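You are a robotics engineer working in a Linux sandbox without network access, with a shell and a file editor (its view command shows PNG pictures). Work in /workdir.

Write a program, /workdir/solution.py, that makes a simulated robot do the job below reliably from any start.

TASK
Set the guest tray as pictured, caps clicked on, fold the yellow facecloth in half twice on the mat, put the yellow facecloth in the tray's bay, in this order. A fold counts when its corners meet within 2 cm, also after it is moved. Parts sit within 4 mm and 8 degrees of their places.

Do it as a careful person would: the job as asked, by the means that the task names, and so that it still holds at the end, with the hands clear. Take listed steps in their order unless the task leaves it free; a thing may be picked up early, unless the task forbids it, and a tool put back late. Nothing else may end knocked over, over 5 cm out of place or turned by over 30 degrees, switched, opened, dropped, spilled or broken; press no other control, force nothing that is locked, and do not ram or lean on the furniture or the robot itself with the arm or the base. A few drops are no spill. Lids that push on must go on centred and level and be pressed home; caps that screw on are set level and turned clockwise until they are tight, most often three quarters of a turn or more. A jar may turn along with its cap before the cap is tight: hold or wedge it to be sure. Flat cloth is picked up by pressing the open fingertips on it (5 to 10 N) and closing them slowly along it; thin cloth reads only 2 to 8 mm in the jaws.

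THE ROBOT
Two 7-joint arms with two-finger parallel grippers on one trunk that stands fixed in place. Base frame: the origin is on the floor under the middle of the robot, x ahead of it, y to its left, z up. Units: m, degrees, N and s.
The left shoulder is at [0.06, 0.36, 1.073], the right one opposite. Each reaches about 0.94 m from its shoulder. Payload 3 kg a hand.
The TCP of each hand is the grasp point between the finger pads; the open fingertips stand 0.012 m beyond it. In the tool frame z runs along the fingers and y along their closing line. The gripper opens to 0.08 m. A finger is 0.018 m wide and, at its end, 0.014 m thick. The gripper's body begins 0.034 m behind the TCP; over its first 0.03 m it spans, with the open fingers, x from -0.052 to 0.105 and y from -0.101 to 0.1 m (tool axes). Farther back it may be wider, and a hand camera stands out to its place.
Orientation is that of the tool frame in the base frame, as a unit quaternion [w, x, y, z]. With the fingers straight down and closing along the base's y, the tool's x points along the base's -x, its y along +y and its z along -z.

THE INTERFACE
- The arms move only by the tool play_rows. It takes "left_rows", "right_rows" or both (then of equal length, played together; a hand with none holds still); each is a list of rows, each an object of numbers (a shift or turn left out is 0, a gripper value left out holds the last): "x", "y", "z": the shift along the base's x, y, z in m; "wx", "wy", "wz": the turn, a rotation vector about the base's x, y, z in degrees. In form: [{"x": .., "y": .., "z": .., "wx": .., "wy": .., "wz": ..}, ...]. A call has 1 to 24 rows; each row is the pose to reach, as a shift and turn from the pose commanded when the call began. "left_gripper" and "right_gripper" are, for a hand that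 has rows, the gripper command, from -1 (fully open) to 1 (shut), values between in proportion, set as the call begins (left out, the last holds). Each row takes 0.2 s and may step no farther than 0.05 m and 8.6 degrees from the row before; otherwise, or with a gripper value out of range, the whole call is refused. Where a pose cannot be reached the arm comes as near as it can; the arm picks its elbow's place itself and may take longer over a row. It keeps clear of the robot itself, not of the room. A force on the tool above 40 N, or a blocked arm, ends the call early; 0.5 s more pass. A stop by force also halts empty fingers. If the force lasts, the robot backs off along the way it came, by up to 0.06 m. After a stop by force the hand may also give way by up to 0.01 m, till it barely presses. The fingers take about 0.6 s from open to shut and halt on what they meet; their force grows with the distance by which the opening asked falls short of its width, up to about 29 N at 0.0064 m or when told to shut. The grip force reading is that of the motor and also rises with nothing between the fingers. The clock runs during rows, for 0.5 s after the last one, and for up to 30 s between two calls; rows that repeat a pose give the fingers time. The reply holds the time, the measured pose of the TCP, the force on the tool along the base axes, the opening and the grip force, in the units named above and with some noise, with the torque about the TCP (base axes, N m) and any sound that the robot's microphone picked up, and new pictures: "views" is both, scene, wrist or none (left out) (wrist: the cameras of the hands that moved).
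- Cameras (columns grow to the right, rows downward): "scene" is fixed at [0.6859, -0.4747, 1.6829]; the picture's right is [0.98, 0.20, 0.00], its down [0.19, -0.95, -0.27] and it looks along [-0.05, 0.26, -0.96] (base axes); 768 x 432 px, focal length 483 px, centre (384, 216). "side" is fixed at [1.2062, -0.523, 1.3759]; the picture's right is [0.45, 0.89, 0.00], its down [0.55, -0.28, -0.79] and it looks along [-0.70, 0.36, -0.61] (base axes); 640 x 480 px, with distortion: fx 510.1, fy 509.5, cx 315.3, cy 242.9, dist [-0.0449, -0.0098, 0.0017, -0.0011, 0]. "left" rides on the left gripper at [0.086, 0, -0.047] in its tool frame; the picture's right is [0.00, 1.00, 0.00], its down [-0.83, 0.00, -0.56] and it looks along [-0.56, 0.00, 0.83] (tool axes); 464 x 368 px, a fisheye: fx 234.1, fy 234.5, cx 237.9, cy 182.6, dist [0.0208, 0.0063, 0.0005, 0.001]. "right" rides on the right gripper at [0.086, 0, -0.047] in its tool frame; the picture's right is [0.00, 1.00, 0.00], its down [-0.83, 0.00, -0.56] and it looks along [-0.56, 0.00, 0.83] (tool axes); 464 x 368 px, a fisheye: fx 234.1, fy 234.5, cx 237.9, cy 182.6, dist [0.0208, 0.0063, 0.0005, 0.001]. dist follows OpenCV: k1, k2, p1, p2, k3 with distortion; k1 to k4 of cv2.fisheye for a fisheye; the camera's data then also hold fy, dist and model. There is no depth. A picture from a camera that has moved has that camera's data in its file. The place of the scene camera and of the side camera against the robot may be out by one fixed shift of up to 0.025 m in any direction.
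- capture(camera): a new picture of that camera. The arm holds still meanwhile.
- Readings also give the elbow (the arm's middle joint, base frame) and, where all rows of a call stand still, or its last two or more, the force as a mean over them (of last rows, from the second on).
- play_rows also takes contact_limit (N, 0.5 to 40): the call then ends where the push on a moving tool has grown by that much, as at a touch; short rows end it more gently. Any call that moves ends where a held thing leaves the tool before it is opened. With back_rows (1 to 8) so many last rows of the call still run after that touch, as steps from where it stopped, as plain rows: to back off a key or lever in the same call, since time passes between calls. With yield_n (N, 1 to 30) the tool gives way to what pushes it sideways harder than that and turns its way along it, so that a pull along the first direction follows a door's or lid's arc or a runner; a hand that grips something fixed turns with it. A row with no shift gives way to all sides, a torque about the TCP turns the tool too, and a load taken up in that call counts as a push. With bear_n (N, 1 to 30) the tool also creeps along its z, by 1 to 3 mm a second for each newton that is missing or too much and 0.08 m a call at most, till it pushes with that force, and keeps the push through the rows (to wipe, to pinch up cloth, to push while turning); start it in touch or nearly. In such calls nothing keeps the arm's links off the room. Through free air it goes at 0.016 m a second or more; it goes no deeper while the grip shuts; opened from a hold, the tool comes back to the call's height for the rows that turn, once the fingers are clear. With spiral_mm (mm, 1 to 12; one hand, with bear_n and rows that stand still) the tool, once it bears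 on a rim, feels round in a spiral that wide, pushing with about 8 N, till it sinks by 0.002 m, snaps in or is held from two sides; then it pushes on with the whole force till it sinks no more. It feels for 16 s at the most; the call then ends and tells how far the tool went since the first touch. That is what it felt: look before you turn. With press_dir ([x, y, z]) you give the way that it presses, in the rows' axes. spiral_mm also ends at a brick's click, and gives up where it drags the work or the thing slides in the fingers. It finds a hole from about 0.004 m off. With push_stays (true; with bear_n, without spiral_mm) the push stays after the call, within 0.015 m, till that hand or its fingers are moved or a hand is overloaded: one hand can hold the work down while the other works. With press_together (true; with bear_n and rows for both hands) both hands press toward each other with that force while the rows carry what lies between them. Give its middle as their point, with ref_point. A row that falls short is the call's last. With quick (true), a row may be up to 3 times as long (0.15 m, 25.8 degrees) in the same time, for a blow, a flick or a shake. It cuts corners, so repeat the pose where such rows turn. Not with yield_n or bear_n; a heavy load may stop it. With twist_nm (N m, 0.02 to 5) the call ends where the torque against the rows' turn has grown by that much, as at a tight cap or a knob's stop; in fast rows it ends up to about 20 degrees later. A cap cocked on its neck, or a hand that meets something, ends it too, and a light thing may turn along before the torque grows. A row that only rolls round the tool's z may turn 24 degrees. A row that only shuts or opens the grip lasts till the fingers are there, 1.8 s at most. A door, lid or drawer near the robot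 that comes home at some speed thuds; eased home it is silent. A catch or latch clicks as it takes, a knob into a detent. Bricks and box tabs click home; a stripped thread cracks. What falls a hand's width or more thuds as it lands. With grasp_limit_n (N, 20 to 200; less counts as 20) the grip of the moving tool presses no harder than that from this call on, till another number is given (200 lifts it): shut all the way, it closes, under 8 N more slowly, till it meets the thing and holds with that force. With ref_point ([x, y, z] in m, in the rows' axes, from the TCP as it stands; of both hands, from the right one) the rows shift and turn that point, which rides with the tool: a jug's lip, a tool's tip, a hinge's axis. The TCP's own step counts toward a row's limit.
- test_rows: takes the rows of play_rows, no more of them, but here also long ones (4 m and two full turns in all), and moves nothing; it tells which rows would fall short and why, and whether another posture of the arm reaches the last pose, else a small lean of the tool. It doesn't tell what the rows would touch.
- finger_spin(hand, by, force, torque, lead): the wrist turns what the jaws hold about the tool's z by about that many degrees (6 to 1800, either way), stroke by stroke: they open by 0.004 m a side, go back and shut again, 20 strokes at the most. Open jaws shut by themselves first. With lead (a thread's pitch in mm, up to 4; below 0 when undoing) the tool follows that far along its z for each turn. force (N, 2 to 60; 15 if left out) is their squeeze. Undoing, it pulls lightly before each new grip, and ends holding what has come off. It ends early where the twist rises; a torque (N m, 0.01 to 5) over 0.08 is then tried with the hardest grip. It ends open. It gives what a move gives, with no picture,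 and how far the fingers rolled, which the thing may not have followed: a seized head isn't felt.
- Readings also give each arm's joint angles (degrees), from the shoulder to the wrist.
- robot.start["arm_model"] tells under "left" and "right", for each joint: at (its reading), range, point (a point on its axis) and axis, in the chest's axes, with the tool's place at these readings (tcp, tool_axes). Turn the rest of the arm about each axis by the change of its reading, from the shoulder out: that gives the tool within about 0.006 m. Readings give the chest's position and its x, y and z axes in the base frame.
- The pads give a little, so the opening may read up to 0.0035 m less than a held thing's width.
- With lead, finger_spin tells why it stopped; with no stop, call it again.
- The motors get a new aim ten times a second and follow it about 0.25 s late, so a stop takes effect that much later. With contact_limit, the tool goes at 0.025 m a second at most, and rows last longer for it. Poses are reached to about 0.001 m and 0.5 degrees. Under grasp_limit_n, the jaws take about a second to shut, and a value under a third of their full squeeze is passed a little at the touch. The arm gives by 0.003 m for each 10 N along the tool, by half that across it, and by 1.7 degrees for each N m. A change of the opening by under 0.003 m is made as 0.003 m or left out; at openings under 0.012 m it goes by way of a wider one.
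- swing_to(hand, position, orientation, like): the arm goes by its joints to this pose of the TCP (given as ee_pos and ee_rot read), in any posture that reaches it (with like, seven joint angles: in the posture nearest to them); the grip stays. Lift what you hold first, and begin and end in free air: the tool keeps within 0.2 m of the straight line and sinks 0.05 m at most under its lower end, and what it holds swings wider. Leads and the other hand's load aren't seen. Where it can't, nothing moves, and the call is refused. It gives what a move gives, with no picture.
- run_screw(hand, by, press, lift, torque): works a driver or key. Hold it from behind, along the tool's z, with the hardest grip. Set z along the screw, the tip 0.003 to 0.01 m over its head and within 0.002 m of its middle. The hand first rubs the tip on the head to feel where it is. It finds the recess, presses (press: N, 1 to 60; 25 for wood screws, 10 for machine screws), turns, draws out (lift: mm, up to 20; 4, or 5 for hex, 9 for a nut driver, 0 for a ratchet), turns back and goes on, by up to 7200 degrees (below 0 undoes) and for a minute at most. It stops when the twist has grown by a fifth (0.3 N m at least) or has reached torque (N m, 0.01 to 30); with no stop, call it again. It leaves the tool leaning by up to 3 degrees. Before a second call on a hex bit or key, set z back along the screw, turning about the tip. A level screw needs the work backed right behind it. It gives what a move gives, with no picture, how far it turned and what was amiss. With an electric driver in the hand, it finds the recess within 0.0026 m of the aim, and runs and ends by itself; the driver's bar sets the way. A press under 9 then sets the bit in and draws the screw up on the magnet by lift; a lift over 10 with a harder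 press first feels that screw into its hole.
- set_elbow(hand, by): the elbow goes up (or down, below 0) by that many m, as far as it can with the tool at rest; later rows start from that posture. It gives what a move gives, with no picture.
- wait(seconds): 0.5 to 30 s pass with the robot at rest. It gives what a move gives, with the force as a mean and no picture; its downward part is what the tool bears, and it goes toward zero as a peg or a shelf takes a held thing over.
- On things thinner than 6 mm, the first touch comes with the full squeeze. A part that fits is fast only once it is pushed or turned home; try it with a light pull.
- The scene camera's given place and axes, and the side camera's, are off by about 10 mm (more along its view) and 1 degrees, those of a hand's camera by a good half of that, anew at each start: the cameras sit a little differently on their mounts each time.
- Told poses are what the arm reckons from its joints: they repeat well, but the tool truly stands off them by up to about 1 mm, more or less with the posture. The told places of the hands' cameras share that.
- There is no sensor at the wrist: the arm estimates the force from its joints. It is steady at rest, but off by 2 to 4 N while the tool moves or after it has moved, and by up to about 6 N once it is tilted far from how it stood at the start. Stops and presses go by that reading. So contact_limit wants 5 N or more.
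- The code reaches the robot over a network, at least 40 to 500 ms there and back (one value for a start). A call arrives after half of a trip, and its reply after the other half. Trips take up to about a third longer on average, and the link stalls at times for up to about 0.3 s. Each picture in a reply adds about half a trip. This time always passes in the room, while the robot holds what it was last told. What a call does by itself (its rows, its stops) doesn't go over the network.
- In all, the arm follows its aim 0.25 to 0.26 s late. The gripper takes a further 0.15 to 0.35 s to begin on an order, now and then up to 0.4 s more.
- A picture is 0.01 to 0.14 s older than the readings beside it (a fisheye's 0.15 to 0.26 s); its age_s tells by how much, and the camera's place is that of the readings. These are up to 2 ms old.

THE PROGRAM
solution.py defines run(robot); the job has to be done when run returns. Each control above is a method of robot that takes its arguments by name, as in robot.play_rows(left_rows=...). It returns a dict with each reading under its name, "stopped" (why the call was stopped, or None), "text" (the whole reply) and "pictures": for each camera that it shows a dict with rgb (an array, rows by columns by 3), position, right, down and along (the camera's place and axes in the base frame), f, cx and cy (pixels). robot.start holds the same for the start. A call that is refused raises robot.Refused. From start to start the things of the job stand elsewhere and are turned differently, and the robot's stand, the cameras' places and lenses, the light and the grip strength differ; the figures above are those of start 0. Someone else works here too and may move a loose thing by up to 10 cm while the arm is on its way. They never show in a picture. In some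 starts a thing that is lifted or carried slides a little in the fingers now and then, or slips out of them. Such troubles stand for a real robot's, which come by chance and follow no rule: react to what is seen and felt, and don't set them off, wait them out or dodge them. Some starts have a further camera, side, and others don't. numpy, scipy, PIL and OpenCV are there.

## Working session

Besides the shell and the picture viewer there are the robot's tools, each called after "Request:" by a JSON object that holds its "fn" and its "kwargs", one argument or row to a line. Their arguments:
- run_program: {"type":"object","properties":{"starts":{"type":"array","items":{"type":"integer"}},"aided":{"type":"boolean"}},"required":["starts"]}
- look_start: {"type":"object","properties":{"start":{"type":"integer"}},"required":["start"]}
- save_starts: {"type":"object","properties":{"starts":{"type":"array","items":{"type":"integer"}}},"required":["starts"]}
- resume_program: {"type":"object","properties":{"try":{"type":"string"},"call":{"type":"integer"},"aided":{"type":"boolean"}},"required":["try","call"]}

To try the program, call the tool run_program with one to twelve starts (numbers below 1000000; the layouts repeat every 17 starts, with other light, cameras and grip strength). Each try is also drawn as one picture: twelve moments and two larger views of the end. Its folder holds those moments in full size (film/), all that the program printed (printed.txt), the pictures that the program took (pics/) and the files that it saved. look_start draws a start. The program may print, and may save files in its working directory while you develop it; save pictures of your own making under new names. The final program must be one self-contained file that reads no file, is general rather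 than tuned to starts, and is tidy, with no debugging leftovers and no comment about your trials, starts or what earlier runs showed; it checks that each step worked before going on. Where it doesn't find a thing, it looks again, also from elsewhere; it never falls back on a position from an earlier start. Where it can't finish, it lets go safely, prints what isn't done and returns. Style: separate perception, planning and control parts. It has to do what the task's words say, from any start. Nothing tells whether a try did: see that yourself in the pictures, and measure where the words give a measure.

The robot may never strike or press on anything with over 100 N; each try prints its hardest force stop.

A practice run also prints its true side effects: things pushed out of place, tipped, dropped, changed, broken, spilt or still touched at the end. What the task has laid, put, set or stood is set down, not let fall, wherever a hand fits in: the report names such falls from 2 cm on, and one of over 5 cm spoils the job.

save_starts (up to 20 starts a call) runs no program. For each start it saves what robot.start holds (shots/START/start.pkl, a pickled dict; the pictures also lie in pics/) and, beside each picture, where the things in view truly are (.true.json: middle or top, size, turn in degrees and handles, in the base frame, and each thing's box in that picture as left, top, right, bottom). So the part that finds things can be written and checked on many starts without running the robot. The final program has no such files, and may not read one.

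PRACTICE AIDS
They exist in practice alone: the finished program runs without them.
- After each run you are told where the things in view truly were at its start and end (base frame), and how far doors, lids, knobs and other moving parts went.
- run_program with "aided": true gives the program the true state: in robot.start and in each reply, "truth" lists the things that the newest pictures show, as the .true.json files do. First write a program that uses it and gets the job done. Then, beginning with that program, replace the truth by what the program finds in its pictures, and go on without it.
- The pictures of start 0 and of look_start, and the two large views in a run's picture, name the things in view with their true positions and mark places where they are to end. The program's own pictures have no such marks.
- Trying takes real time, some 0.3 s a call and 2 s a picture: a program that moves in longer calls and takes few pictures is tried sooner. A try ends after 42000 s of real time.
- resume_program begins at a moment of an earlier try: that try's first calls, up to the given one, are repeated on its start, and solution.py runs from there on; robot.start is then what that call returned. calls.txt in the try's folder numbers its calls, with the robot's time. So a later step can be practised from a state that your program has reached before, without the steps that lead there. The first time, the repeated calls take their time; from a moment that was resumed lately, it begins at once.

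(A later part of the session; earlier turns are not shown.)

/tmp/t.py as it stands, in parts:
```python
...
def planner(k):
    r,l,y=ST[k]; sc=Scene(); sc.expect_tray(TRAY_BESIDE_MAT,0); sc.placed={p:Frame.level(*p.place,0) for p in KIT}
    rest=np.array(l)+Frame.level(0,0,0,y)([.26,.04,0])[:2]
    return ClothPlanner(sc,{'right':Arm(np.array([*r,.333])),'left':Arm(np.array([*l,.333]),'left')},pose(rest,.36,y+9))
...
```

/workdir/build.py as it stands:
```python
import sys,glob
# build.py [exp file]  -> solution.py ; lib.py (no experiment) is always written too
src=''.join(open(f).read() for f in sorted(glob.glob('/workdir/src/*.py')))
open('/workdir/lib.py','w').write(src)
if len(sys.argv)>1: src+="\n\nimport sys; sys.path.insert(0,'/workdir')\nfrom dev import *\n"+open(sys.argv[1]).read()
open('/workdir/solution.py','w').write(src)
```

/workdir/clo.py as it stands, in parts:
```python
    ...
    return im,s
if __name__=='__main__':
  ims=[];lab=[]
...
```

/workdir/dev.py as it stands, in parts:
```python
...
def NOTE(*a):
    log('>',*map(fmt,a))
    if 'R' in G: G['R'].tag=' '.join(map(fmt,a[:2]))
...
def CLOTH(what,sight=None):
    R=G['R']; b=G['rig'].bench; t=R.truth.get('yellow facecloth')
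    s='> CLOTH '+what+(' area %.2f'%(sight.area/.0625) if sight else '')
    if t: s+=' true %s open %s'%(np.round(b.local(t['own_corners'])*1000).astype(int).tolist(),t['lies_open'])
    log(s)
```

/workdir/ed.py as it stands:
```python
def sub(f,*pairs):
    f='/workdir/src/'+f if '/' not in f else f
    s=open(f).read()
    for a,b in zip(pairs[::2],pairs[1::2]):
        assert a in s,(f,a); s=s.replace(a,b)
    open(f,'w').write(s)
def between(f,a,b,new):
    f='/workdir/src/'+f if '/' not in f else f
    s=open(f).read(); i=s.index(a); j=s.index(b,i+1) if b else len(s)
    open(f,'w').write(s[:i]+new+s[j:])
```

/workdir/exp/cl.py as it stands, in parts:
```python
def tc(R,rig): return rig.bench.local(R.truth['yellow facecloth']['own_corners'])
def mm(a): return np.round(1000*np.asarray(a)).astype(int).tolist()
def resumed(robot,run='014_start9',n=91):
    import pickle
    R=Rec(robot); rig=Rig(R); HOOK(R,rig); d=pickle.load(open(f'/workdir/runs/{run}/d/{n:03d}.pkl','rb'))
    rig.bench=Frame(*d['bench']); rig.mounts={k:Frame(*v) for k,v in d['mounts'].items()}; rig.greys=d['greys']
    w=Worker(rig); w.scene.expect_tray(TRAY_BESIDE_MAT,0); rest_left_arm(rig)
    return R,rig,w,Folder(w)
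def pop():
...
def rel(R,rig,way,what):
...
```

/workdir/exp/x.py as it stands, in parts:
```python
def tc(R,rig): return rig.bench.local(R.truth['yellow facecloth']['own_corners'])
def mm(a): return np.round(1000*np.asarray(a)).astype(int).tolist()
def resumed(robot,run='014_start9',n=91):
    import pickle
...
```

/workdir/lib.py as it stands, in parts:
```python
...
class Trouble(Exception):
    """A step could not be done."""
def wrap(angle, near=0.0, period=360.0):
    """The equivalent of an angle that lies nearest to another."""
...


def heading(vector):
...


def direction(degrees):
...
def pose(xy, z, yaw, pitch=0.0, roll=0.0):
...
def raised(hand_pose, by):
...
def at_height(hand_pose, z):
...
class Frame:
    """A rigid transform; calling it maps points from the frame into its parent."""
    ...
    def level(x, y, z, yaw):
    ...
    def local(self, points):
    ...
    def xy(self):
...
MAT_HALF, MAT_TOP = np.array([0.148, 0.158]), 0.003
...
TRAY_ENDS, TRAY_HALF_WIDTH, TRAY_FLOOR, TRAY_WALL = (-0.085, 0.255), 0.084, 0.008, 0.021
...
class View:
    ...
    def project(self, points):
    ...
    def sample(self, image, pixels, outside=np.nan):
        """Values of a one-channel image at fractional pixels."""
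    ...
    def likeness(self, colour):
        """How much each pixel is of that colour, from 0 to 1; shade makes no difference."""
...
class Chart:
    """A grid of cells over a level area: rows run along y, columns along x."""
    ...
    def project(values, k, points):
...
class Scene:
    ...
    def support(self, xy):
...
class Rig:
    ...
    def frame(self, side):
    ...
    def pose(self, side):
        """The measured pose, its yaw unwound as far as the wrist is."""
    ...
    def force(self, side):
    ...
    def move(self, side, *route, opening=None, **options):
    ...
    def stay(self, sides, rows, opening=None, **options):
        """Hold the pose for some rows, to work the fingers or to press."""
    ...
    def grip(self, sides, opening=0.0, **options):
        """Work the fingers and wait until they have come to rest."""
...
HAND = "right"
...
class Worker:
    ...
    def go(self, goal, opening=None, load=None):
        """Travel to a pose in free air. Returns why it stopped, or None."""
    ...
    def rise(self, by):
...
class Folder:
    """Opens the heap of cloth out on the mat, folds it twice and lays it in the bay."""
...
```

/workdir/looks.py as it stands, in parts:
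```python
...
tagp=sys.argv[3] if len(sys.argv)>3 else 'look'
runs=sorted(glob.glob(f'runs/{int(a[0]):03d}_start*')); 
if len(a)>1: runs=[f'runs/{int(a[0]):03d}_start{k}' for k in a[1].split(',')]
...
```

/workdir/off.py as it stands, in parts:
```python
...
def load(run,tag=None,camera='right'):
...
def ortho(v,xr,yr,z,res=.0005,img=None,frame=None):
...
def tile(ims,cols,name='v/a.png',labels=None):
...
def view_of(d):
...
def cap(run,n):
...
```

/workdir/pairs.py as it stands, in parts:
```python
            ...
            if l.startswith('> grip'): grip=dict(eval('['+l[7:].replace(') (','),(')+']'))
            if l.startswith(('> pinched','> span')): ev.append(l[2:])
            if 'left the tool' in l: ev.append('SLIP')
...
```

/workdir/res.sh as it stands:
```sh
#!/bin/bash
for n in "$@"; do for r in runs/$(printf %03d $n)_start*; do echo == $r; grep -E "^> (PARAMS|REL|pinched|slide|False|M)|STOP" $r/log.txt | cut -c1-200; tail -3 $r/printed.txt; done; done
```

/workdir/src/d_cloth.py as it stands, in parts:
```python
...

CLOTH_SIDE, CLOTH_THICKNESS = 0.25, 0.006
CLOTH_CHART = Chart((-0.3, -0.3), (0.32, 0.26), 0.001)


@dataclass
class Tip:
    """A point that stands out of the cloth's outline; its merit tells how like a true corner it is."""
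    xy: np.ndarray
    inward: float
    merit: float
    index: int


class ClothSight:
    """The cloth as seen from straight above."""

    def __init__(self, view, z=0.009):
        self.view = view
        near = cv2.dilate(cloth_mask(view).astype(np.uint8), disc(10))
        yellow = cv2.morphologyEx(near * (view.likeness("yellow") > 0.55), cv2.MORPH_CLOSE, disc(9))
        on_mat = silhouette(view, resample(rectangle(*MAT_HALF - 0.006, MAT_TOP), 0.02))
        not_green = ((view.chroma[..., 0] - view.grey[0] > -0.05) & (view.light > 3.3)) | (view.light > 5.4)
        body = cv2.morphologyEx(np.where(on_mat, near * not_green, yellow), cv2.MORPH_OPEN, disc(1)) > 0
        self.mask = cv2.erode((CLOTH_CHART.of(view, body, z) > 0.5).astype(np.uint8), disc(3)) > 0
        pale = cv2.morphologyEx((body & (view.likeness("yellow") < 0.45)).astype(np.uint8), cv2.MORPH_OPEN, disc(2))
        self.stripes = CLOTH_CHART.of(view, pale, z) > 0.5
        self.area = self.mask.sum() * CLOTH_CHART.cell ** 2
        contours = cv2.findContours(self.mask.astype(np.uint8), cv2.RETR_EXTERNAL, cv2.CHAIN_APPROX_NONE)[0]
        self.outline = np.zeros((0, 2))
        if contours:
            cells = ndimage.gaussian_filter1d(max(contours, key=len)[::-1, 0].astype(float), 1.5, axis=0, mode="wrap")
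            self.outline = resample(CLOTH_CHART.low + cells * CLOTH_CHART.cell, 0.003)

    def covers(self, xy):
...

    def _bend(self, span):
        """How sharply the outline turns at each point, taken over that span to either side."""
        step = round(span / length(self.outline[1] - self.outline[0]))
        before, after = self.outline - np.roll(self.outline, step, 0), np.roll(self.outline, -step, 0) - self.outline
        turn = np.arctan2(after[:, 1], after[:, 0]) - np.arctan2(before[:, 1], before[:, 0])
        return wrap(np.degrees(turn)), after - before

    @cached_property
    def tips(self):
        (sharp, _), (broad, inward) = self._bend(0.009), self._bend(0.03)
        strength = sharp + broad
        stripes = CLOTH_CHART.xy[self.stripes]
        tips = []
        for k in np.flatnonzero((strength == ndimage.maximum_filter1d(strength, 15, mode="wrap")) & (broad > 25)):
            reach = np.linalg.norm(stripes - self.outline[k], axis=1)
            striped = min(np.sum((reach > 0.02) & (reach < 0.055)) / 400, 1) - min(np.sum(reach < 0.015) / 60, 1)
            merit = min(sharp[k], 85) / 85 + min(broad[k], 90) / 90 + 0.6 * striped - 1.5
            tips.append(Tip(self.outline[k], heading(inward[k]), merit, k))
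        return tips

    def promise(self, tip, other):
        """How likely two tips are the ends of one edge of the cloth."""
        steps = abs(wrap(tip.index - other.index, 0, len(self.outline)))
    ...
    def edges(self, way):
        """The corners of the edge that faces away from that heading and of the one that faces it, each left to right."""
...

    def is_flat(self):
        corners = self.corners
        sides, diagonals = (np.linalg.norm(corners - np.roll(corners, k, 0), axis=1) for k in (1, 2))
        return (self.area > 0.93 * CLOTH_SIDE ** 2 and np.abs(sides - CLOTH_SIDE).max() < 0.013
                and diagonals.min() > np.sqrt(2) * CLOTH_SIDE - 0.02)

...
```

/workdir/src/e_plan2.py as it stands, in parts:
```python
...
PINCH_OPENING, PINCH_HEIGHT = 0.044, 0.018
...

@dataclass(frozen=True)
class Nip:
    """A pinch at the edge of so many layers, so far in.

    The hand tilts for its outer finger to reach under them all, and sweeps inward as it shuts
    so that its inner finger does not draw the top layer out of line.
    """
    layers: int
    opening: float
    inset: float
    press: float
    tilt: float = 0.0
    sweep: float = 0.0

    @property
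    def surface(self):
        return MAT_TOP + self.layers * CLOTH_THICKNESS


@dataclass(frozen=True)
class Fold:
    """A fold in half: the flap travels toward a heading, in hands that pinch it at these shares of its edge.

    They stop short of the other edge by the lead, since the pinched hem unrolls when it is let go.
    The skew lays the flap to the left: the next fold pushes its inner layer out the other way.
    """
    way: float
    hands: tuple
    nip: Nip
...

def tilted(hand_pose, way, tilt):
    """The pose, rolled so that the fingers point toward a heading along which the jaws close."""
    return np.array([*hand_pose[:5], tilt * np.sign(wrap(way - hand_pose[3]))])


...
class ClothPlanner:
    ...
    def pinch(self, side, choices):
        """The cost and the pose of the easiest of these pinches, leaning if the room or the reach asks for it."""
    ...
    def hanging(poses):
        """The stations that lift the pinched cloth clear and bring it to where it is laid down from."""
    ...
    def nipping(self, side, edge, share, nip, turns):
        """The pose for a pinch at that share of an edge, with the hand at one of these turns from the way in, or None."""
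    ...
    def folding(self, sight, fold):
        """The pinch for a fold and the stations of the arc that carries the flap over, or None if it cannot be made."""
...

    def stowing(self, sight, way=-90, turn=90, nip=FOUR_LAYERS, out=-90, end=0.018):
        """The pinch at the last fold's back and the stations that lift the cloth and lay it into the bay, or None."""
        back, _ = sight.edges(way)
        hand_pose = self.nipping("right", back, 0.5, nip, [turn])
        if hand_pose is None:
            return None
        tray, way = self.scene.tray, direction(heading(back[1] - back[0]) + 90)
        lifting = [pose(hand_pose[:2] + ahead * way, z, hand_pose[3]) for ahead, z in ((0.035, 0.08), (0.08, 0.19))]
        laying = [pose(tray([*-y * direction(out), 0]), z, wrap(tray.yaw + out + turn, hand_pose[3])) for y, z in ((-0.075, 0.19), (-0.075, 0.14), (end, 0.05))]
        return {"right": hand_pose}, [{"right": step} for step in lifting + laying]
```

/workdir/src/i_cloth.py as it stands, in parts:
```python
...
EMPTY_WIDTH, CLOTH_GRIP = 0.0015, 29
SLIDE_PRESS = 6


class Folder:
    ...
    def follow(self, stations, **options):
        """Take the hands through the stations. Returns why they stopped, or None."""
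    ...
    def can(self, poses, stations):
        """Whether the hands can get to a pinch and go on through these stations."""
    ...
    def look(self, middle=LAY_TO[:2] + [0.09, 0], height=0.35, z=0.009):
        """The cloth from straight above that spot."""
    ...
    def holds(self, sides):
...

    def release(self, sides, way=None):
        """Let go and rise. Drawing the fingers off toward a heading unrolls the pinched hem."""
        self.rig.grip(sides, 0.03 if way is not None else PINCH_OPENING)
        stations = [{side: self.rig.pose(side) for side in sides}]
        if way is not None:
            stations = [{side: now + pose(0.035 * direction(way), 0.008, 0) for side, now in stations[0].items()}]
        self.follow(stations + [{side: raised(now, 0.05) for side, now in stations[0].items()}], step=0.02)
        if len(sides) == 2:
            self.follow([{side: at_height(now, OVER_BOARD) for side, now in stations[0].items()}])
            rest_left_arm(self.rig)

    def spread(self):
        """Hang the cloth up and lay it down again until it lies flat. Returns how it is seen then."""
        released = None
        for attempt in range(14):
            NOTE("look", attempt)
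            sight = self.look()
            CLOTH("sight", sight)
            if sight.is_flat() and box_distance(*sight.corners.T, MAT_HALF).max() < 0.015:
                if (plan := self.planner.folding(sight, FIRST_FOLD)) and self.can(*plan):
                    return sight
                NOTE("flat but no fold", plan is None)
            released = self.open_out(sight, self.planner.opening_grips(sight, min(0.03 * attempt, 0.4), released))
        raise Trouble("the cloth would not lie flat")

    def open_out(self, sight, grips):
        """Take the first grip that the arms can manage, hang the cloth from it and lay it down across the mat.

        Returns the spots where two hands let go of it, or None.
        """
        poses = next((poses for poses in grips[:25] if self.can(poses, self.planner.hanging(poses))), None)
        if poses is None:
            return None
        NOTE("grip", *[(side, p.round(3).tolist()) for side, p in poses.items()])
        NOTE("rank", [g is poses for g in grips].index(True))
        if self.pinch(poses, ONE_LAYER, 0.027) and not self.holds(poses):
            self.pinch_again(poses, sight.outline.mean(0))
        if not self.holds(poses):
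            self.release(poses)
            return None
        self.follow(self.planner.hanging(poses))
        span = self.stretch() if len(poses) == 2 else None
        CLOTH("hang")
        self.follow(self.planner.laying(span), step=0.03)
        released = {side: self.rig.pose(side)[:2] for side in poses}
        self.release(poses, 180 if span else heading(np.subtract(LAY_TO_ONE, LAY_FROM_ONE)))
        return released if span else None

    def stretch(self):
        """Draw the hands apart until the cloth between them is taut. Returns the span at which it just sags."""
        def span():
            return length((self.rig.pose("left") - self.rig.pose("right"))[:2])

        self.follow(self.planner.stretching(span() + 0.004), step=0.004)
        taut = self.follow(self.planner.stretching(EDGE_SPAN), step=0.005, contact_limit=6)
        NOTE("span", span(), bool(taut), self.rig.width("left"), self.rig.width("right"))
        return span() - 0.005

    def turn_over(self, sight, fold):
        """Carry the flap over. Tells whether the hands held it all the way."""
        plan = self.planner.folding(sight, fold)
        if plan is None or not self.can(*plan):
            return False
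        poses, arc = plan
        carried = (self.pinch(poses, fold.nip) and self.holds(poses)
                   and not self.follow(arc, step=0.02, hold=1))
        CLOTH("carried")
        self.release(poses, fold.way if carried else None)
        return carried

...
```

View /workdir/v/a.png

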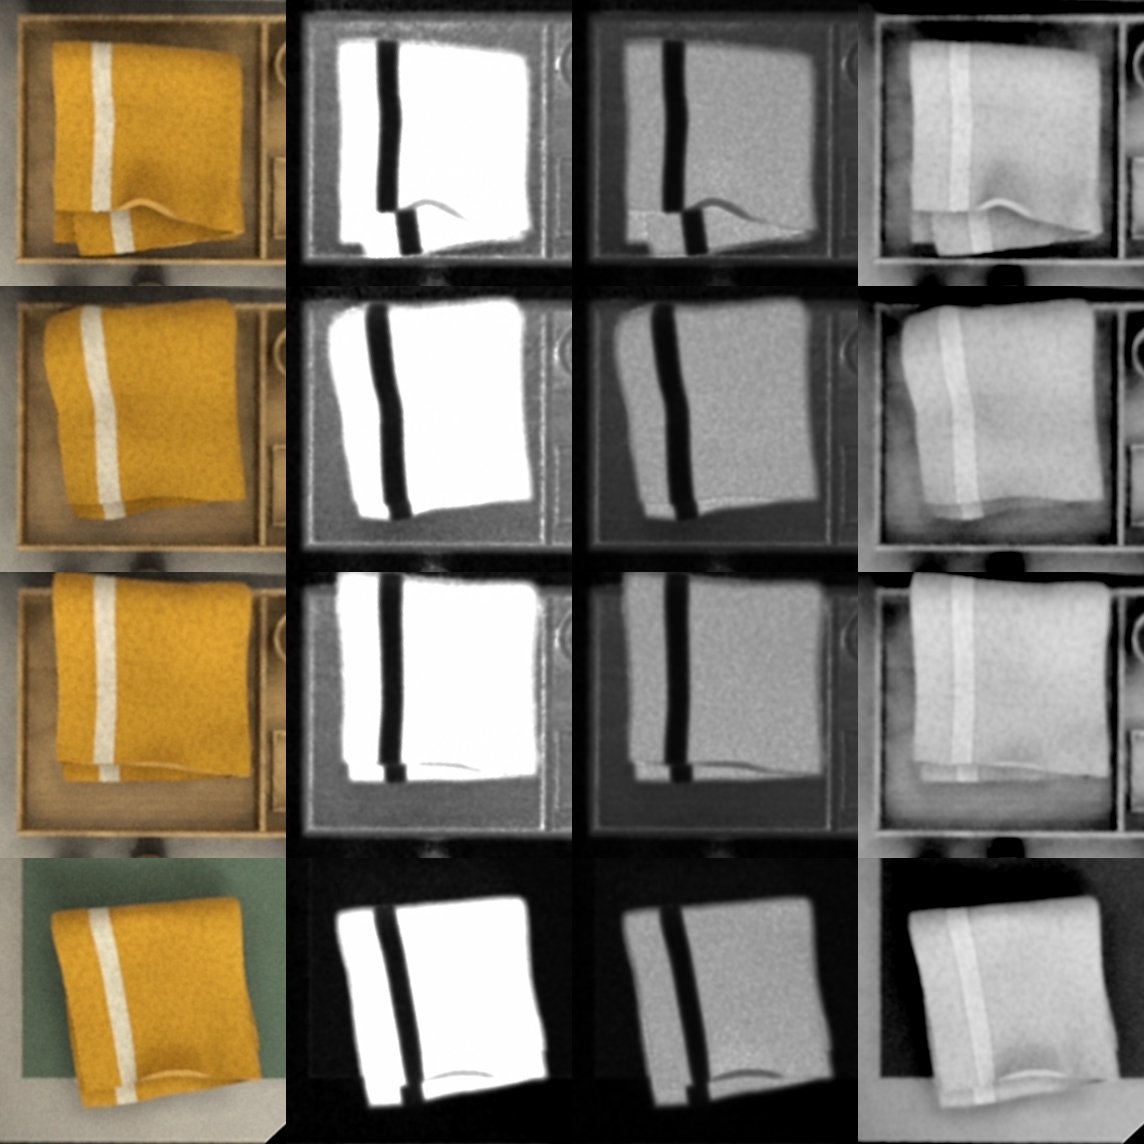

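```bash
cd /workdir && cat > /tmp/e.py <<'EOF'
from ed import *
f='src/d_cloth.py'
sub(f,'near * (view.likeness("yellow") > 0.55)','near * (view.likeness("yellow") > 0.8)','''        self.view = view
''','''        self.view, self.z = view, z
''','''class ClothSight:
''','''@dataclass
class Flap:
    """A band across a folded cloth, from the fold's back: how far the top layer reaches along it, and how far any."""
    start: np.ndarray
    way: float
    top: float
    whole: float

    def at(self, distance):
        return self.start + distance * direction(self.way)


class ClothSight:
''')
s=open(f).read()+'''
    def flap(self, way, side):
        """Measure from the fold's back toward a heading, along the edge that faces toward the heading side."""
        back, front = self.edges(side)[1][::int(np.sign(wrap(way - side))) * -1]
        way = heading(front - back)
        inward = direction(wrap(side + 180, way, 360) if False else way - 90 * np.sign(wrap(side - way)))
        along, across = np.arange(-0.03, 0.2, 0.001), np.arange(0.01, 0.036, 0.001)
        band = back + along[:, None, None] * direction(way) + across[:, None] * inward
        covered = np.flatnonzero(np.mean(self.covers(band), axis=1) > 0.5)
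        if not len(covered):
            return Flap(back, way, 0.0, 0.0)
        first, last = along[covered[0]] - 0.003, along[covered[-1]] + 0.003
        pixels = self.view.project(np.dstack([band, np.full(band.shape[:2], self.z + CLOTH_THICKNESS)]))
        red = self.view.sample(np.log(self.view.rgb[..., 0] + 4.0), pixels, 0)
        yellow = self.view.sample(self.view.likeness("yellow"), pixels, 0)
        steps = np.max([self._steps(red, slant) for slant in np.linspace(-0.4, 0.4, 9)], axis=0)
        striped = ndimage.binary_opening(np.mean(yellow < 0.5, axis=1) > 0.8, np.ones(7)) & (along > first + 0.02) & (along < last - 0.008)
        steps[ndimage.binary_dilation(striped, iterations=6) | (along < first + 0.07) | (along > last - 0.005)] = 0
        self.debug = along - first, steps, striped
        peaks = along[(steps > LAYER_STEP) & (steps == ndimage.maximum_filter1d(steps, 7))]
        ends = [last, *peaks[:1], *(along[striped][:1] + STRIPE_FROM_EDGE)]
        return Flap(band[:, len(across) // 2][covered[0]] - 0.003 * direction(way), way, min(ends) - first, last - first)

    @staticmethod
    def _steps(brightness, slant):
        """How sharply a band darkens at each point of its length, across lines with that slant."""
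        rows, columns = np.indices(brightness.shape)
        profile = ndimage.map_coordinates(brightness, [rows + slant * (columns - columns.mean()), columns], order=1, mode="nearest").mean(1)
        fall = -ndimage.gaussian_filter1d(profile, 1.0, order=1)
        return 4 * (fall - np.clip(ndimage.median_filter(fall, 13), 0, None))
'''
s=s.replace('CLOTH_SIDE, CLOTH_THICKNESS = 0.25, 0.006\n','CLOTH_SIDE, CLOTH_THICKNESS = 0.25, 0.006\nSTRIPE_FROM_EDGE, LAYER_STEP = 0.04, 0.04\n').replace('direction(wrap(side + 180, way, 360) if False else way - 90 * np.sign(wrap(side - way)))','direction(way - 90 * np.sign(wrap(side - way)))')
open(f,'w').write(s)
EOF
./py /tmp/e.py; python build.py; cat > fm.py <<'EOF'
"fm.py globs: fold measurement against truth"
from off import *
def rows(runs):
  for r in runs:
    r=r.split('/')[1]
    for d in load(r):
        if d['tag'][:8] not in('folded 1','folded 2','folded 3') or not d['truth']: continue
        v=view_of(d); b=Frame(*d['bench']); C=b.local([x for x in d['truth'] if 'cloth' in x['name']][0]['own_corners']); k=int(d['tag'][7])
        s=ClothSight(v,(0,.012,.018,.023)[k])
        for way,side in ([(180,-90),(180,90)] if k==1 else [(-90,180)]):
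            f=s.flap(way,side); F=Frame.level(*f.start,0,f.way); L=F.local(C)*1000
            if k==1: L=L[np.argsort(abs(L[:,1]))[:2]]
            yield r,d,k,side,s,f,F,L
if __name__=='__main__':
    ims=[];lab=[]
    for r,d,k,side,s,f,F,L in rows([r for g in sys.argv[1:] for r in sorted(glob.glob('runs/'+g))]):
        L=L[np.argsort(L[:,2])]; u,st,sp=s.debug; pk=[(int(u[i]*1000),int(st[i]*100)) for i in np.flatnonzero((st>.02)&(st==ndimage.maximum_filter1d(st,7)))]
        print(r.replace('start',''),d['n'],k,side,'true',L[:,0].round().astype(int).tolist(),'v',L[:,1].round().astype(int).tolist(),'top %.0f whole %.0f'%(f.top*1000,f.whole*1000),pk,'stripe',(u[sp][:1]*1000).round())
        ims.append(ortho(s.view,(.07,.17),(-.04,.04),s.z+.006,.0005,frame=F)); lab.append(r[:3]+r[9:]+' %d %.0f/%.0f'%(d['n'],f.top*1000,f.whole*1000)); x=int((f.top-.07)/.0005); ims[-1][70:90,x:x+1]=(255,0,0)
    tile(ims,8,labels=lab)
EOF
./py fm.py '019*' '02[3-9]*' '030*'
```

```text
019_9 54 1 -90 true [119, 134] v [30, 28] top 132 whole 137 [(132, 51)] stripe [93.]
019_9 54 1 90 true [122, 131] v [-17, -18] top 129 whole 134 [(129, 7)] stripe [93.]
023_9 3 1 -90 true [123, 128] v [30, 26] top 129 whole 134 [(82, 2), (129, 20)] stripe [94.]
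023_9 3 1 90 true [128, 130] v [-20, -18] top 129 whole 134 [(129, 17)] stripe [94.]
023_9 17 2 180 true [152, 140, 136, 102] v [-21, -26, -11, -15] top 99 whole 146 [(76, 3), (99, 19), (118, 2), (133, 8), (141, 9)] stripe []
023_9 35 3 180 true [119, 7, 48, 19] v [-16, -21, 3, -24] top 151 whole 156 [(87, 2), (94, 2), (151, 14)] stripe []
024_9 3 1 -90 true [123, 128] v [30, 26] top 129 whole 134 [(82, 2), (129, 20)] stripe [94.]
024_9 3 1 90 true [128, 130] v [-20, -18] top 129 whole 134 [(129, 17)] stripe [94.]
024_9 19 2 180 true [146, 119, 113, 132] v [-30, -30, -36, -29] top 133 whole 138 [(79, 2), (89, 3), (107, 2), (115, 3), (123, 3), (133, 4)] stripe []
024_9 38 3 180 true [101, 147, 108, 130] v [-25, -26, -33, -33] top 134 whole 142 [(79, 2), (88, 3), (115, 2), (126, 2), (134, 15)] stripe []
025_9 3 1 -90 true [123, 128] v [30, 26] top 129 whole 134 [(82, 2), (129, 20)] stripe [94.]
025_9 3 1 90 true [128, 130] v [-20, -18] top 129 whole 134 [(129, 17)] stripe [94.]
025_9 19 2 180 true [151, 118, 111, 135] v [-30, -27, -33, -28] top 92 whole 142 [(83, 2), (92, 4), (99, 2), (111, 3), (118, 4), (135, 2)] stripe []
025_9 38 3 180 true [97, 157, 97, 139] v [-12, -29, -31, -36] top 143 whole 153 [(96, 2), (100, 2), (128, 3), (143, 14)] stripe []
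026_9 3 1 -90 true [123, 128] v [30, 26] top 129 whole 134 [(82, 2), (129, 20)] stripe [94.]
026_9 3 1 90 true [128, 130] v [-20, -18] top 129 whole 134 [(129, 17)] stripe [94.]
026_9 18 2 180 true [132, 125, 142, 121] v [-30, -38, -28, -28] top 76 whole 136 [(76, 4), (84, 2), (95, 2), (102, 2), (123, 11)] stripe []
026_9 37 3 180 true [134, 138, 147, 115] v [-23, -28, -9, -24] top 114 whole 146 [(75, 2), (87, 2), (92, 2), (99, 2), (114, 28), (141, 21)] stripe []
027_9 3 1 -90 true [123, 128] v [30, 26] top 129 whole 134 [(82, 2), (129, 20)] stripe [94.]
027_9 3 1 90 true [128, 130] v [-20, -18] top 129 whole 134 [(129, 17)] stripe [94.]
027_9 18 2 180 true [131, 124, 142, 120] v [-28, -36, -27, -25] top 75 whole 136 [(75, 4), (102, 2), (123, 10)] stripe []
027_9 36 3 180 true [124, 130, 143, 114] v [-34, -38, -22, -29] top 101 whole 140 [(75, 3), (87, 2), (91, 2), (101, 4), (114, 24)] stripe []
028_9 18 1 -90 true [129, 123] v [17, 25] top 126 whole 131 [(113, 2), (126, 18)] stripe [88.]
028_9 18 1 90 true [119, 132] v [-24, -10] top 128 whole 133 [(75, 2), (89, 2), (120, 3), (128, 9)] stripe [96.]
028_9 33 2 180 true [146, 111, 120, 142] v [-29, -24, -20, -21] top 139 whole 139 [(96, 3), (104, 2), (120, 2)] stripe []
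028_9 52 3 180 true [93, 104, 139, 128] v [-20, -26, -27, -27] top 130 whole 136 [(74, 2), (85, 2), (111, 3), (130, 18)] stripe []
029_9 5 2 180 true [144, 109, 118, 140] v [-30, -24, -21, -22] top 138 whole 138 [(85, 2), (95, 2), (119, 2)] stripe []
029_9 12 2 180 true [122, 125, 140, 127] v [-24, -20, -27, -21] top 126 whole 137 [(71, 2), (81, 2), (105, 3), (126, 4)] stripe []
029_9 28 3 180 true [10, 20, 4, 6] v [-29, -16, 13, -16] top 68 whole 134 [(93, 2), (99, 3), (129, 39)] stripe [28.]
030_9 5 2 180 true [144, 110, 118, 140] v [-29, -24, -20, -20] top 138 whole 138 [(95, 2)] stripe []
030_9 12 2 180 true [123, 127, 139, 125] v [-23, -19, -29, -21] top 125 whole 135 [(80, 2), (103, 2), (125, 6)] stripe []
030_9 29 3 180 true [118, 117, 137, 124] v [-21, -19, -25, -27] top 125 whole 133 [(71, 2), (79, 3), (104, 2), (125, 17)] stripe []
```

```bash
cd /workdir && cat > /tmp/e.py <<'EOF'
from ed import *
f='src/d_cloth.py'
sub(f,'STRIPE_FROM_EDGE, LAYER_STEP = 0.04, 0.04','STRIPE_FROM_EDGE, LAYER_STEP = 0.037, 0.06','Chart((-0.3, -0.3), (0.32, 0.26), 0.001)','Chart((-0.3, -0.3), (0.42, 0.26), 0.001)',
'''    def is_flat(self):
        corners = self.corners
''','''    def is_folded(self, share):
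        """Whether the outline is roughly a rectangle with that share of the cloth's area."""
        box = np.prod(cv2.minAreaRect(self.outline.astype(np.float32))[1])
        return 0.88 < self.area / (share * CLOTH_SIDE ** 2) < 1.3 and self.area > 0.8 * box

    def is_flat(self):
        corners = self.corners
''','''    @cached_property
    def corners(self):''','''    @cached_property
    def middle(self):
        """The spot that lies deepest within the outline."""
        depth = cv2.distanceTransform(self.mask.astype(np.uint8), cv2.DIST_L2, 3)
        return CLOTH_CHART.xy[np.unravel_index(np.argmax(depth), depth.shape)]

    @cached_property
    def corners(self):''')
f='src/e_plan2.py'
between(f,'@dataclass(frozen=True)\nclass Fold','def tilted','''@dataclass(frozen=True)
class Fold:
    """A fold in half: the flap travels toward a heading, in hands that pinch it at these shares of its edge.

    They stop short of the other edge by the lead, since the pinched hem unrolls when it is let go.
    The skew lays the flap to the left: the next fold pushes its inner layer out the other way.
    When the corners meet, the flap reaches so far from the fold's back along the sides named by their headings.
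    """
    way: float
    hands: tuple
    nip: Nip
    lead: float
    skew: float
    reaches: tuple

    @property
    def layers(self):
        return 2 * self.nip.layers


ONE_LAYER = Nip(1, 0.044, 0.016, 8)
TWO_LAYERS = Nip(2, 0.044, 0.012, 12, 9, 0.022)
FOUR_LAYERS = Nip(4, 0.076, 0.027, 12, 10, 0.016)
FIRST_FOLD = Fold(180, (("right", 0.085), ("left", 0.915)), ONE_LAYER, 0.059, 0.008, ((-90, 0.125), (90, 0.13)))
SECOND_FOLD = Fold(-90, (("right", 0.45),), TWO_LAYERS, 0.046, 0.0, ((180, 0.124),))


''')
between(f,'    def stowing',None,'''    def stowing(self, sight):
        """The pinch at the last fold's back and the stations that lift the cloth and lay it into the bay, or None.

        The cloth is laid the same way up as it lay, or its layers would slip against each other.
        """
        back, _ = sight.edges(SECOND_FOLD.way)
        hand_pose = self.nipping("right", back, 0.5, FOUR_LAYERS, [90])
        if hand_pose is None:
            return None
        tray, way = self.scene.tray, direction(heading(back[1] - back[0]) + 90)
        lifting = [pose(hand_pose[:2] + ahead * way, z, hand_pose[3]) for ahead, z in ((0.035, 0.08), (0.07, 0.18))]
        laying = [pose(tray([0, y, 0]), z, wrap(tray.yaw, hand_pose[3])) for y, z in ((-0.075, 0.18), (-0.075, 0.125), (0.0, 0.05))]
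        return {"right": hand_pose}, [{"right": step} for step in lifting + laying]

    def fetching(self, sight):
        """A pinch in the middle of the cloth and the stations that carry it to the middle of the mat, or None."""
        height = PINCH_HEIGHT + self.scene.support(sight.middle) + 2 * CLOTH_THICKNESS
        hand_pose = self.pinch("right", [pose(sight.middle, height, yaw) for yaw in range(0, 360, 30)])[1]
        if hand_pose is None:
            return None
        stations = [at_height(hand_pose, 0.3), pose((0.06, -0.04), 0.3, hand_pose[3]), pose((-0.03, -0.02), 0.05, hand_pose[3])]
        return {"right": hand_pose}, [{"right": step} for step in stations]
''')
f='src/i_cloth.py'
sub(f,'SLIDE_PRESS = 6\n','SLIDE_PRESS, SLIDE_GRIP = 6, 0.85\nNEAT, SPOILT = 0.007, 0.055\n',
'''        for attempt in range(14):
''','''        for attempt in range(25):
''','''        poses = next((poses for poses in grips[:25] if self.can(poses, self.planner.hanging(poses))), None)
        if poses is None:
            return None
''','''        poses = next((poses for poses in grips[:25] if self.can(poses, self.planner.hanging(poses))), None)
        if poses is None:
            return self.fetch(sight)
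''','''    def stretch(self):''','''    def fetch(self, sight):
        """Take the cloth by its middle and put it on the middle of the mat."""
        plan = self.planner.fetching(sight)
        if plan is None:
            raise Trouble("the cloth is out of reach")
        poses, stations = plan
        if self.pinch(poses, BUNCH, 0.025) and self.holds(poses):
            self.follow(stations, step=0.03)
        self.release(poses)

    def stretch(self):''','''    def release(self, sides, way=None):
        """Let go and rise. Drawing the fingers off toward a heading unrolls the pinched hem."""
        self.rig.grip(sides, 0.03 if way is not None else PINCH_OPENING)''','''    def release(self, sides, way=None):
        """Let go and rise. Drawing the fingers off toward a heading unrolls the pinched hem."""
        self.rig.grip(sides, 0.03 if way is not None else 0.06)''')
sub('src/e_plan2.py','TWO_LAYERS = Nip(','BUNCH = Nip(2, 0.06, 0.0, 10)\nTWO_LAYERS = Nip(')
between(f,'    def turn_over',None,'''    def fold(self, sight, fold):
        """Carry the flap over and square it up. Returns how the cloth is seen then, or None if the fold failed."""
        plan = self.planner.folding(sight, fold)
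        if plan is None or not self.can(*plan):
            NOTE("no fold plan", plan is None)
            return None
        poses, arc = plan
        CLOTH("before")
        carried = self.pinch(poses, fold.nip) and self.holds(poses) and not self.follow(arc, step=0.02, hold=1)
        self.release(poses, fold.way if carried else None)
        return self.square_up(fold, sight.edges(fold.way)[1].mean(0), MAT_TOP, fold.layers // 2)

    def square_up(self, fold, edge, ground, tag):
        """Slide the top of a fold until its corners meet; edge is about where its open edge lies.

        Returns how the cloth is seen then, or None if that does not help.
        """
        surface = ground + fold.layers * CLOTH_THICKNESS
        for attempt in range(5):
            NOTE("folded", tag)
            sight = self.look(edge + 0.02 * direction(fold.way), 0.27, (ground + 2 * surface) / 3)
            CLOTH("fold%d" % tag, sight)
            if not sight.is_folded(1 / fold.layers):
                return None
            flaps = [(flap, side, 2 * (reach - flap.top)) for side, reach in fold.reaches for flap in [sight.flap(fold.way, side)]]
            NOTE("flaps", *[np.round([flap.top, flap.whole, short], 3) * 1000 for flap, _, short in flaps])
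            worst = max(abs(short) for *_, short in flaps)
            if worst < NEAT + 0.002 * attempt:
                return sight
            if worst > SPOILT or attempt == 4:
                return None
            for flap, side, short in flaps:
                if abs(short) > NEAT:
                    spot = flap.at(flap.top - (0.028 if short > 0 else 0.06)) - 0.018 * direction(side)
                    self.slide(spot, short / SLIDE_GRIP * direction(flap.way), surface)

    def slide(self, xy, shift, surface):
        """Draw the top layer along under the shut fingertips."""
        hand_pose = self.planner.pinch(HAND, [pose(xy, surface + 0.008, yaw) for yaw in range(0, 360, 30)])[1]
        if hand_pose is None or self.worker.go(raised(hand_pose, 0.05), 0.0):
            return
        self.rig.move(HAND, raised(hand_pose, 0.002), step=0.012)
        self.rig.stay([HAND], 5, bear_n=SLIDE_PRESS)
        NOTE("slide", shift, self.worker.pose[2] - surface, self.rig.force(HAND))
        self.rig.move(HAND, self.worker.pose + pose(shift, 0, 0), step=0.003, hold=1, bear_n=SLIDE_PRESS)
        self.worker.rise(0.04)

    def stow(self, sight):
        """Lay the folded cloth into the bay. Tells whether it lies there with its corners together."""
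        plan = self.planner.stowing(sight)
        if plan is None or not self.can(*plan):
            NOTE("no stow plan", plan is None)
            return False
        poses, stations = plan
        carried = (self.pinch(poses, FOUR_LAYERS) and self.holds(poses)
                   and not self.follow(stations[:3], step=0.025) and not self.follow(stations[3:], step=0.015))
        self.release(poses)
        sight = carried and self.square_up(SECOND_FOLD, self.scene.tray([-0.02, -0.06, 0])[:2], TRAY_FLOOR, 3)
        if sight:
            outline = self.scene.tray.local(np.column_stack([sight.outline, np.zeros(len(sight.outline))]))
            NOTE("in bay", outline.min(0), outline.max(0))
        return bool(sight) and np.abs(outline[:, :2]).max() < TRAY_HALF_WIDTH + 0.003

    def fold_and_stow(self):
        """Do both folds and stow the cloth, beginning afresh whenever a step has spoilt it."""
        for _ in range(2):
            NOTE("round")
            sight = self.spread()
            for fold in (FIRST_FOLD, SECOND_FOLD):
                sight = sight and self.fold(sight, fold)
            if sight and self.stow(sight):
                return
        raise Trouble("the cloth is not folded and in the bay")
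''')
EOF
./py /tmp/e.py; cat exp/spread1.py
```

```text
def run(robot):
    R=Rec(robot); rig=Rig(R); HOOK(R,rig)
    find_mat(rig); rest_left_arm(rig); calibrate_hand_camera(rig)
    w=Worker(rig); t=TraySetter(w); f=Folder(w)
    try:
        w.scene.expect_tray(TRAY_BESIDE_MAT,0)
        t.park_cloth()
        f.spread()
    except Trouble as e: log('TROUBLE',e); print(e)
```

```bash
cd /workdir && cat exp/cl.py - > exp/x.py <<'EOF'
def run(robot):
    R,rig,w,f=resumed(robot)
    def once(self,n=[0],old=Folder.spread):
        n[0]+=1
        if n[0]>1: raise Trouble('again')
        return old(self)
    Folder.spread=once
    try: f.fold_and_stow()
    except Trouble as e: log('> M TROUBLE',e)
EOF
python build.py exp/x.py; cat > cs.py <<'EOF'
"cs.py RUN[_starts]: cloth story per start"
import sys,glob,re,numpy as np
a=sys.argv[1].split('_'); runs=sorted(glob.glob(f'runs/{int(a[0]):03d}_start*'),key=lambda r:int(r.split('start')[1]))
if len(a)>1: runs=[r for r in runs if r.split('start')[1] in a[1].split(',')]
for r in runs:
    out=[];t=0;opens=[];w=[]
    for l in open(r+'/log.txt'):
        if m:=re.search(r' t=([\d.]+)',l): t=float(m[1])
        if 'STOP' in l and (m:=re.search(r'(\d+(\.\d+)?) N',l.split('STOP')[1])) and float(m[1])>30: out.append('[%sN@%s]'%(m[1],l.split()[0]))
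        elif 'STOP' in l and 'held thing' in l: out.append('[lost@%s]'%l.split()[0])
        if m:=re.match(r'> CLOTH (\w+)( area ([\d.]+))?( true (\[.*\]) open ([\d.]+))?',l):
            C=np.array(eval(m[5]),float) if m[5] else None
            if m[1]=='sight': out.append(str(round(float(m[3])*100)))
            elif m[1]=='fold1' and C is not None:
                P=min(([(0,1),(3,2)],[(0,3),(1,2)]),key=lambda P:sum(np.linalg.norm(C[i]-C[j]) for i,j in P)); D=[]
                for i,j in sorted(P,key=lambda p:C[p[0],1]):
                    d=(C[i]-C[j])*(1 if C[i,2]>C[j,2] else -1); D.append([int(-d[0]),int(-d[1])])
                out.append('\n    F1 a%s %s'%(m[3],D))
            elif m[1] in('fold2','fold3') and C is not None:
                S=C[np.argsort(C[:,2])]; D=np.linalg.norm(C[:,None,:2]-C[None,:,:2],axis=2).max()
                out.append('\n    F%s a%s u%s v%s max %d'%(m[1][4],m[3],(S[0,1]-S[1:,1]).astype(int).tolist(),(S[1:,0]-S[0,0]).astype(int).tolist(),D))
            elif m[1][:4]=='fold': out.append('\n    F%s a%s'%(m[1][4],m[3]))
        elif l.startswith('> flaps'): out.append(re.sub(r'\s+',' ',l[8:].replace('.','')).strip())
        elif l.startswith('> pinched') and out and 'F' in out[-2:][0]+out[-1]: out.append('w'+'/'.join(str(round(float(x)*1000,1)) for x in re.findall(r"', ([\d.]+)",l)))
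        elif l.startswith(('> no ','> flat but','> in bay','TROUBLE','> M ')): out.append('<'+l.strip('> \n')+'>')
        elif l.startswith('> round') and out: out.append('\n   round t%d:'%t)
    print(r[5:],'t=%d'%t,' '.join(out),open(r+'/printed.txt').read()[-300:].strip())
EOF
```

```text
(no output)
```

Request:
{"fn": "resume_program", "kwargs": {
  "try": "014_start9",
  "call": 91,
  "aided": true
}}

```text
start 9: the program ran to its end; ended at 250 s after 19 calls; force stops 0; side effects: none; picture: runs/031_start9/film.png
truly, at the start (base frame, m): soap dish middle [0.819, -0.462, 0.749], turned -41.0 degrees; soap rest middle [0.785, -0.536, 0.746], turned -25.0 degrees; guest soap middle [0.726, -0.433, 0.749], turned 52.0 degrees; cotton pot middle [0.785, -0.378, 0.763], turned -48.0 degrees; pot lid middle [0.67, -0.383, 0.749], turned -51.0 degrees; shampoo bottle middle [0.653, -0.245, 0.78], turned -59.0 degrees; lotion bottle middle [0.612, -0.344, 0.78], turned -114.0 degrees; shower gel bottle middle [0.699, -0.278, 0.78], turned -42.0 degrees; bath oil bottle middle [0.658, -0.312, 0.78], turned -54.0 degrees; bottle cap middle [0.58, -0.289, 0.748], turned -26.0 degrees; bottle cap middle [0.523, -0.321, 0.748], turned -112.0 degrees; bottle cap middle [0.562, -0.364, 0.748], turned -154.0 degrees; bottle cap middle [0.683, -0.472, 0.748], turned 129.0 degrees; yellow facecloth middle [0.478, -0.055, 0.765], its own corners [[0.387, -0.092, 0.755], [0.467, -0.075, 0.746], [0.606, -0.125, 0.758], [0.385, -0.063, 0.759]], 32% lying open; mat top [0.531, -0.056, 0.743], turned -45.0 degrees; tray's bay top [0.778, -0.19, 0.748], turned -45.0 degrees
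truly, at the end (base frame, m): soap dish middle [0.819, -0.462, 0.749], turned -41.0 degrees; soap rest middle [0.785, -0.536, 0.746], turned -25.0 degrees; guest soap middle [0.726, -0.433, 0.749], turned 52.0 degrees; cotton pot middle [0.785, -0.378, 0.763], turned -48.0 degrees; pot lid middle [0.67, -0.383, 0.749], turned -51.0 degrees; shampoo bottle middle [0.653, -0.245, 0.78], turned -59.0 degrees; lotion bottle middle [0.612, -0.344, 0.78], turned -114.0 degrees; shower gel bottle middle [0.699, -0.278, 0.78], turned -42.0 degrees; bath oil bottle middle [0.658, -0.312, 0.78], turned -54.0 degrees; bottle cap middle [0.58, -0.289, 0.748], turned -26.0 degrees; bottle cap middle [0.523, -0.321, 0.748], turned -112.0 degrees; bottle cap middle [0.562, -0.364, 0.748], turned -154.0 degrees; bottle cap middle [0.683, -0.472, 0.748], turned 129.0 degrees; yellow facecloth middle [0.47, -0.03, 0.749], its own corners [[0.505, 0.108, 0.747], [0.348, -0.095, 0.748], [0.348, -0.1, 0.763], [0.493, 0.103, 0.76]], 53% lying open; mat top [0.531, -0.056, 0.743], turned -45.0 degrees; tray's bay top [0.778, -0.19, 0.748], turned -45.0 degrees
```

```bash
cd /workdir; python cs.py 31; ./py fm.py '031*'; ./py sh.py 31 folded 1.0
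```

```text
031_start9 t=250 104 
    F1 a0.47 [[-3, 3], [5, 12]] [ 73 74 104] [133 138 -6] 
   round t250: <M TROUBLE again> 
031_9 19 1 -90 true [73, 71] v [19, 24] top 73 whole 74 [] stripe [36.]
031_9 19 1 90 true [126, 133] v [-25, -14] top 133 whole 138 [(76, 2), (133, 10)] stripe [99.]
```

```bash
cd /workdir && cat > /tmp/k3.py <<'EOF'
from off import *
d=cap('031_start9',19); v=view_of(d); s=ClothSight(v,.011); print(s.corners,v.frame.origin)
cv2.imwrite('v/a.png',np.hstack([v.rgb,cv2.resize((s.mask[::-1]*255).astype(np.uint8),(473,368))[...,None].repeat(3,2)])[:,:,::-1])
EOF
./py /tmp/k3.py
```

```text
[[-0.13  0.1 ]
 [-0.09 -0.16]
 [-0.06 -0.15]
 [-0.01  0.12]] [-0.15 -0.03  0.27]
```

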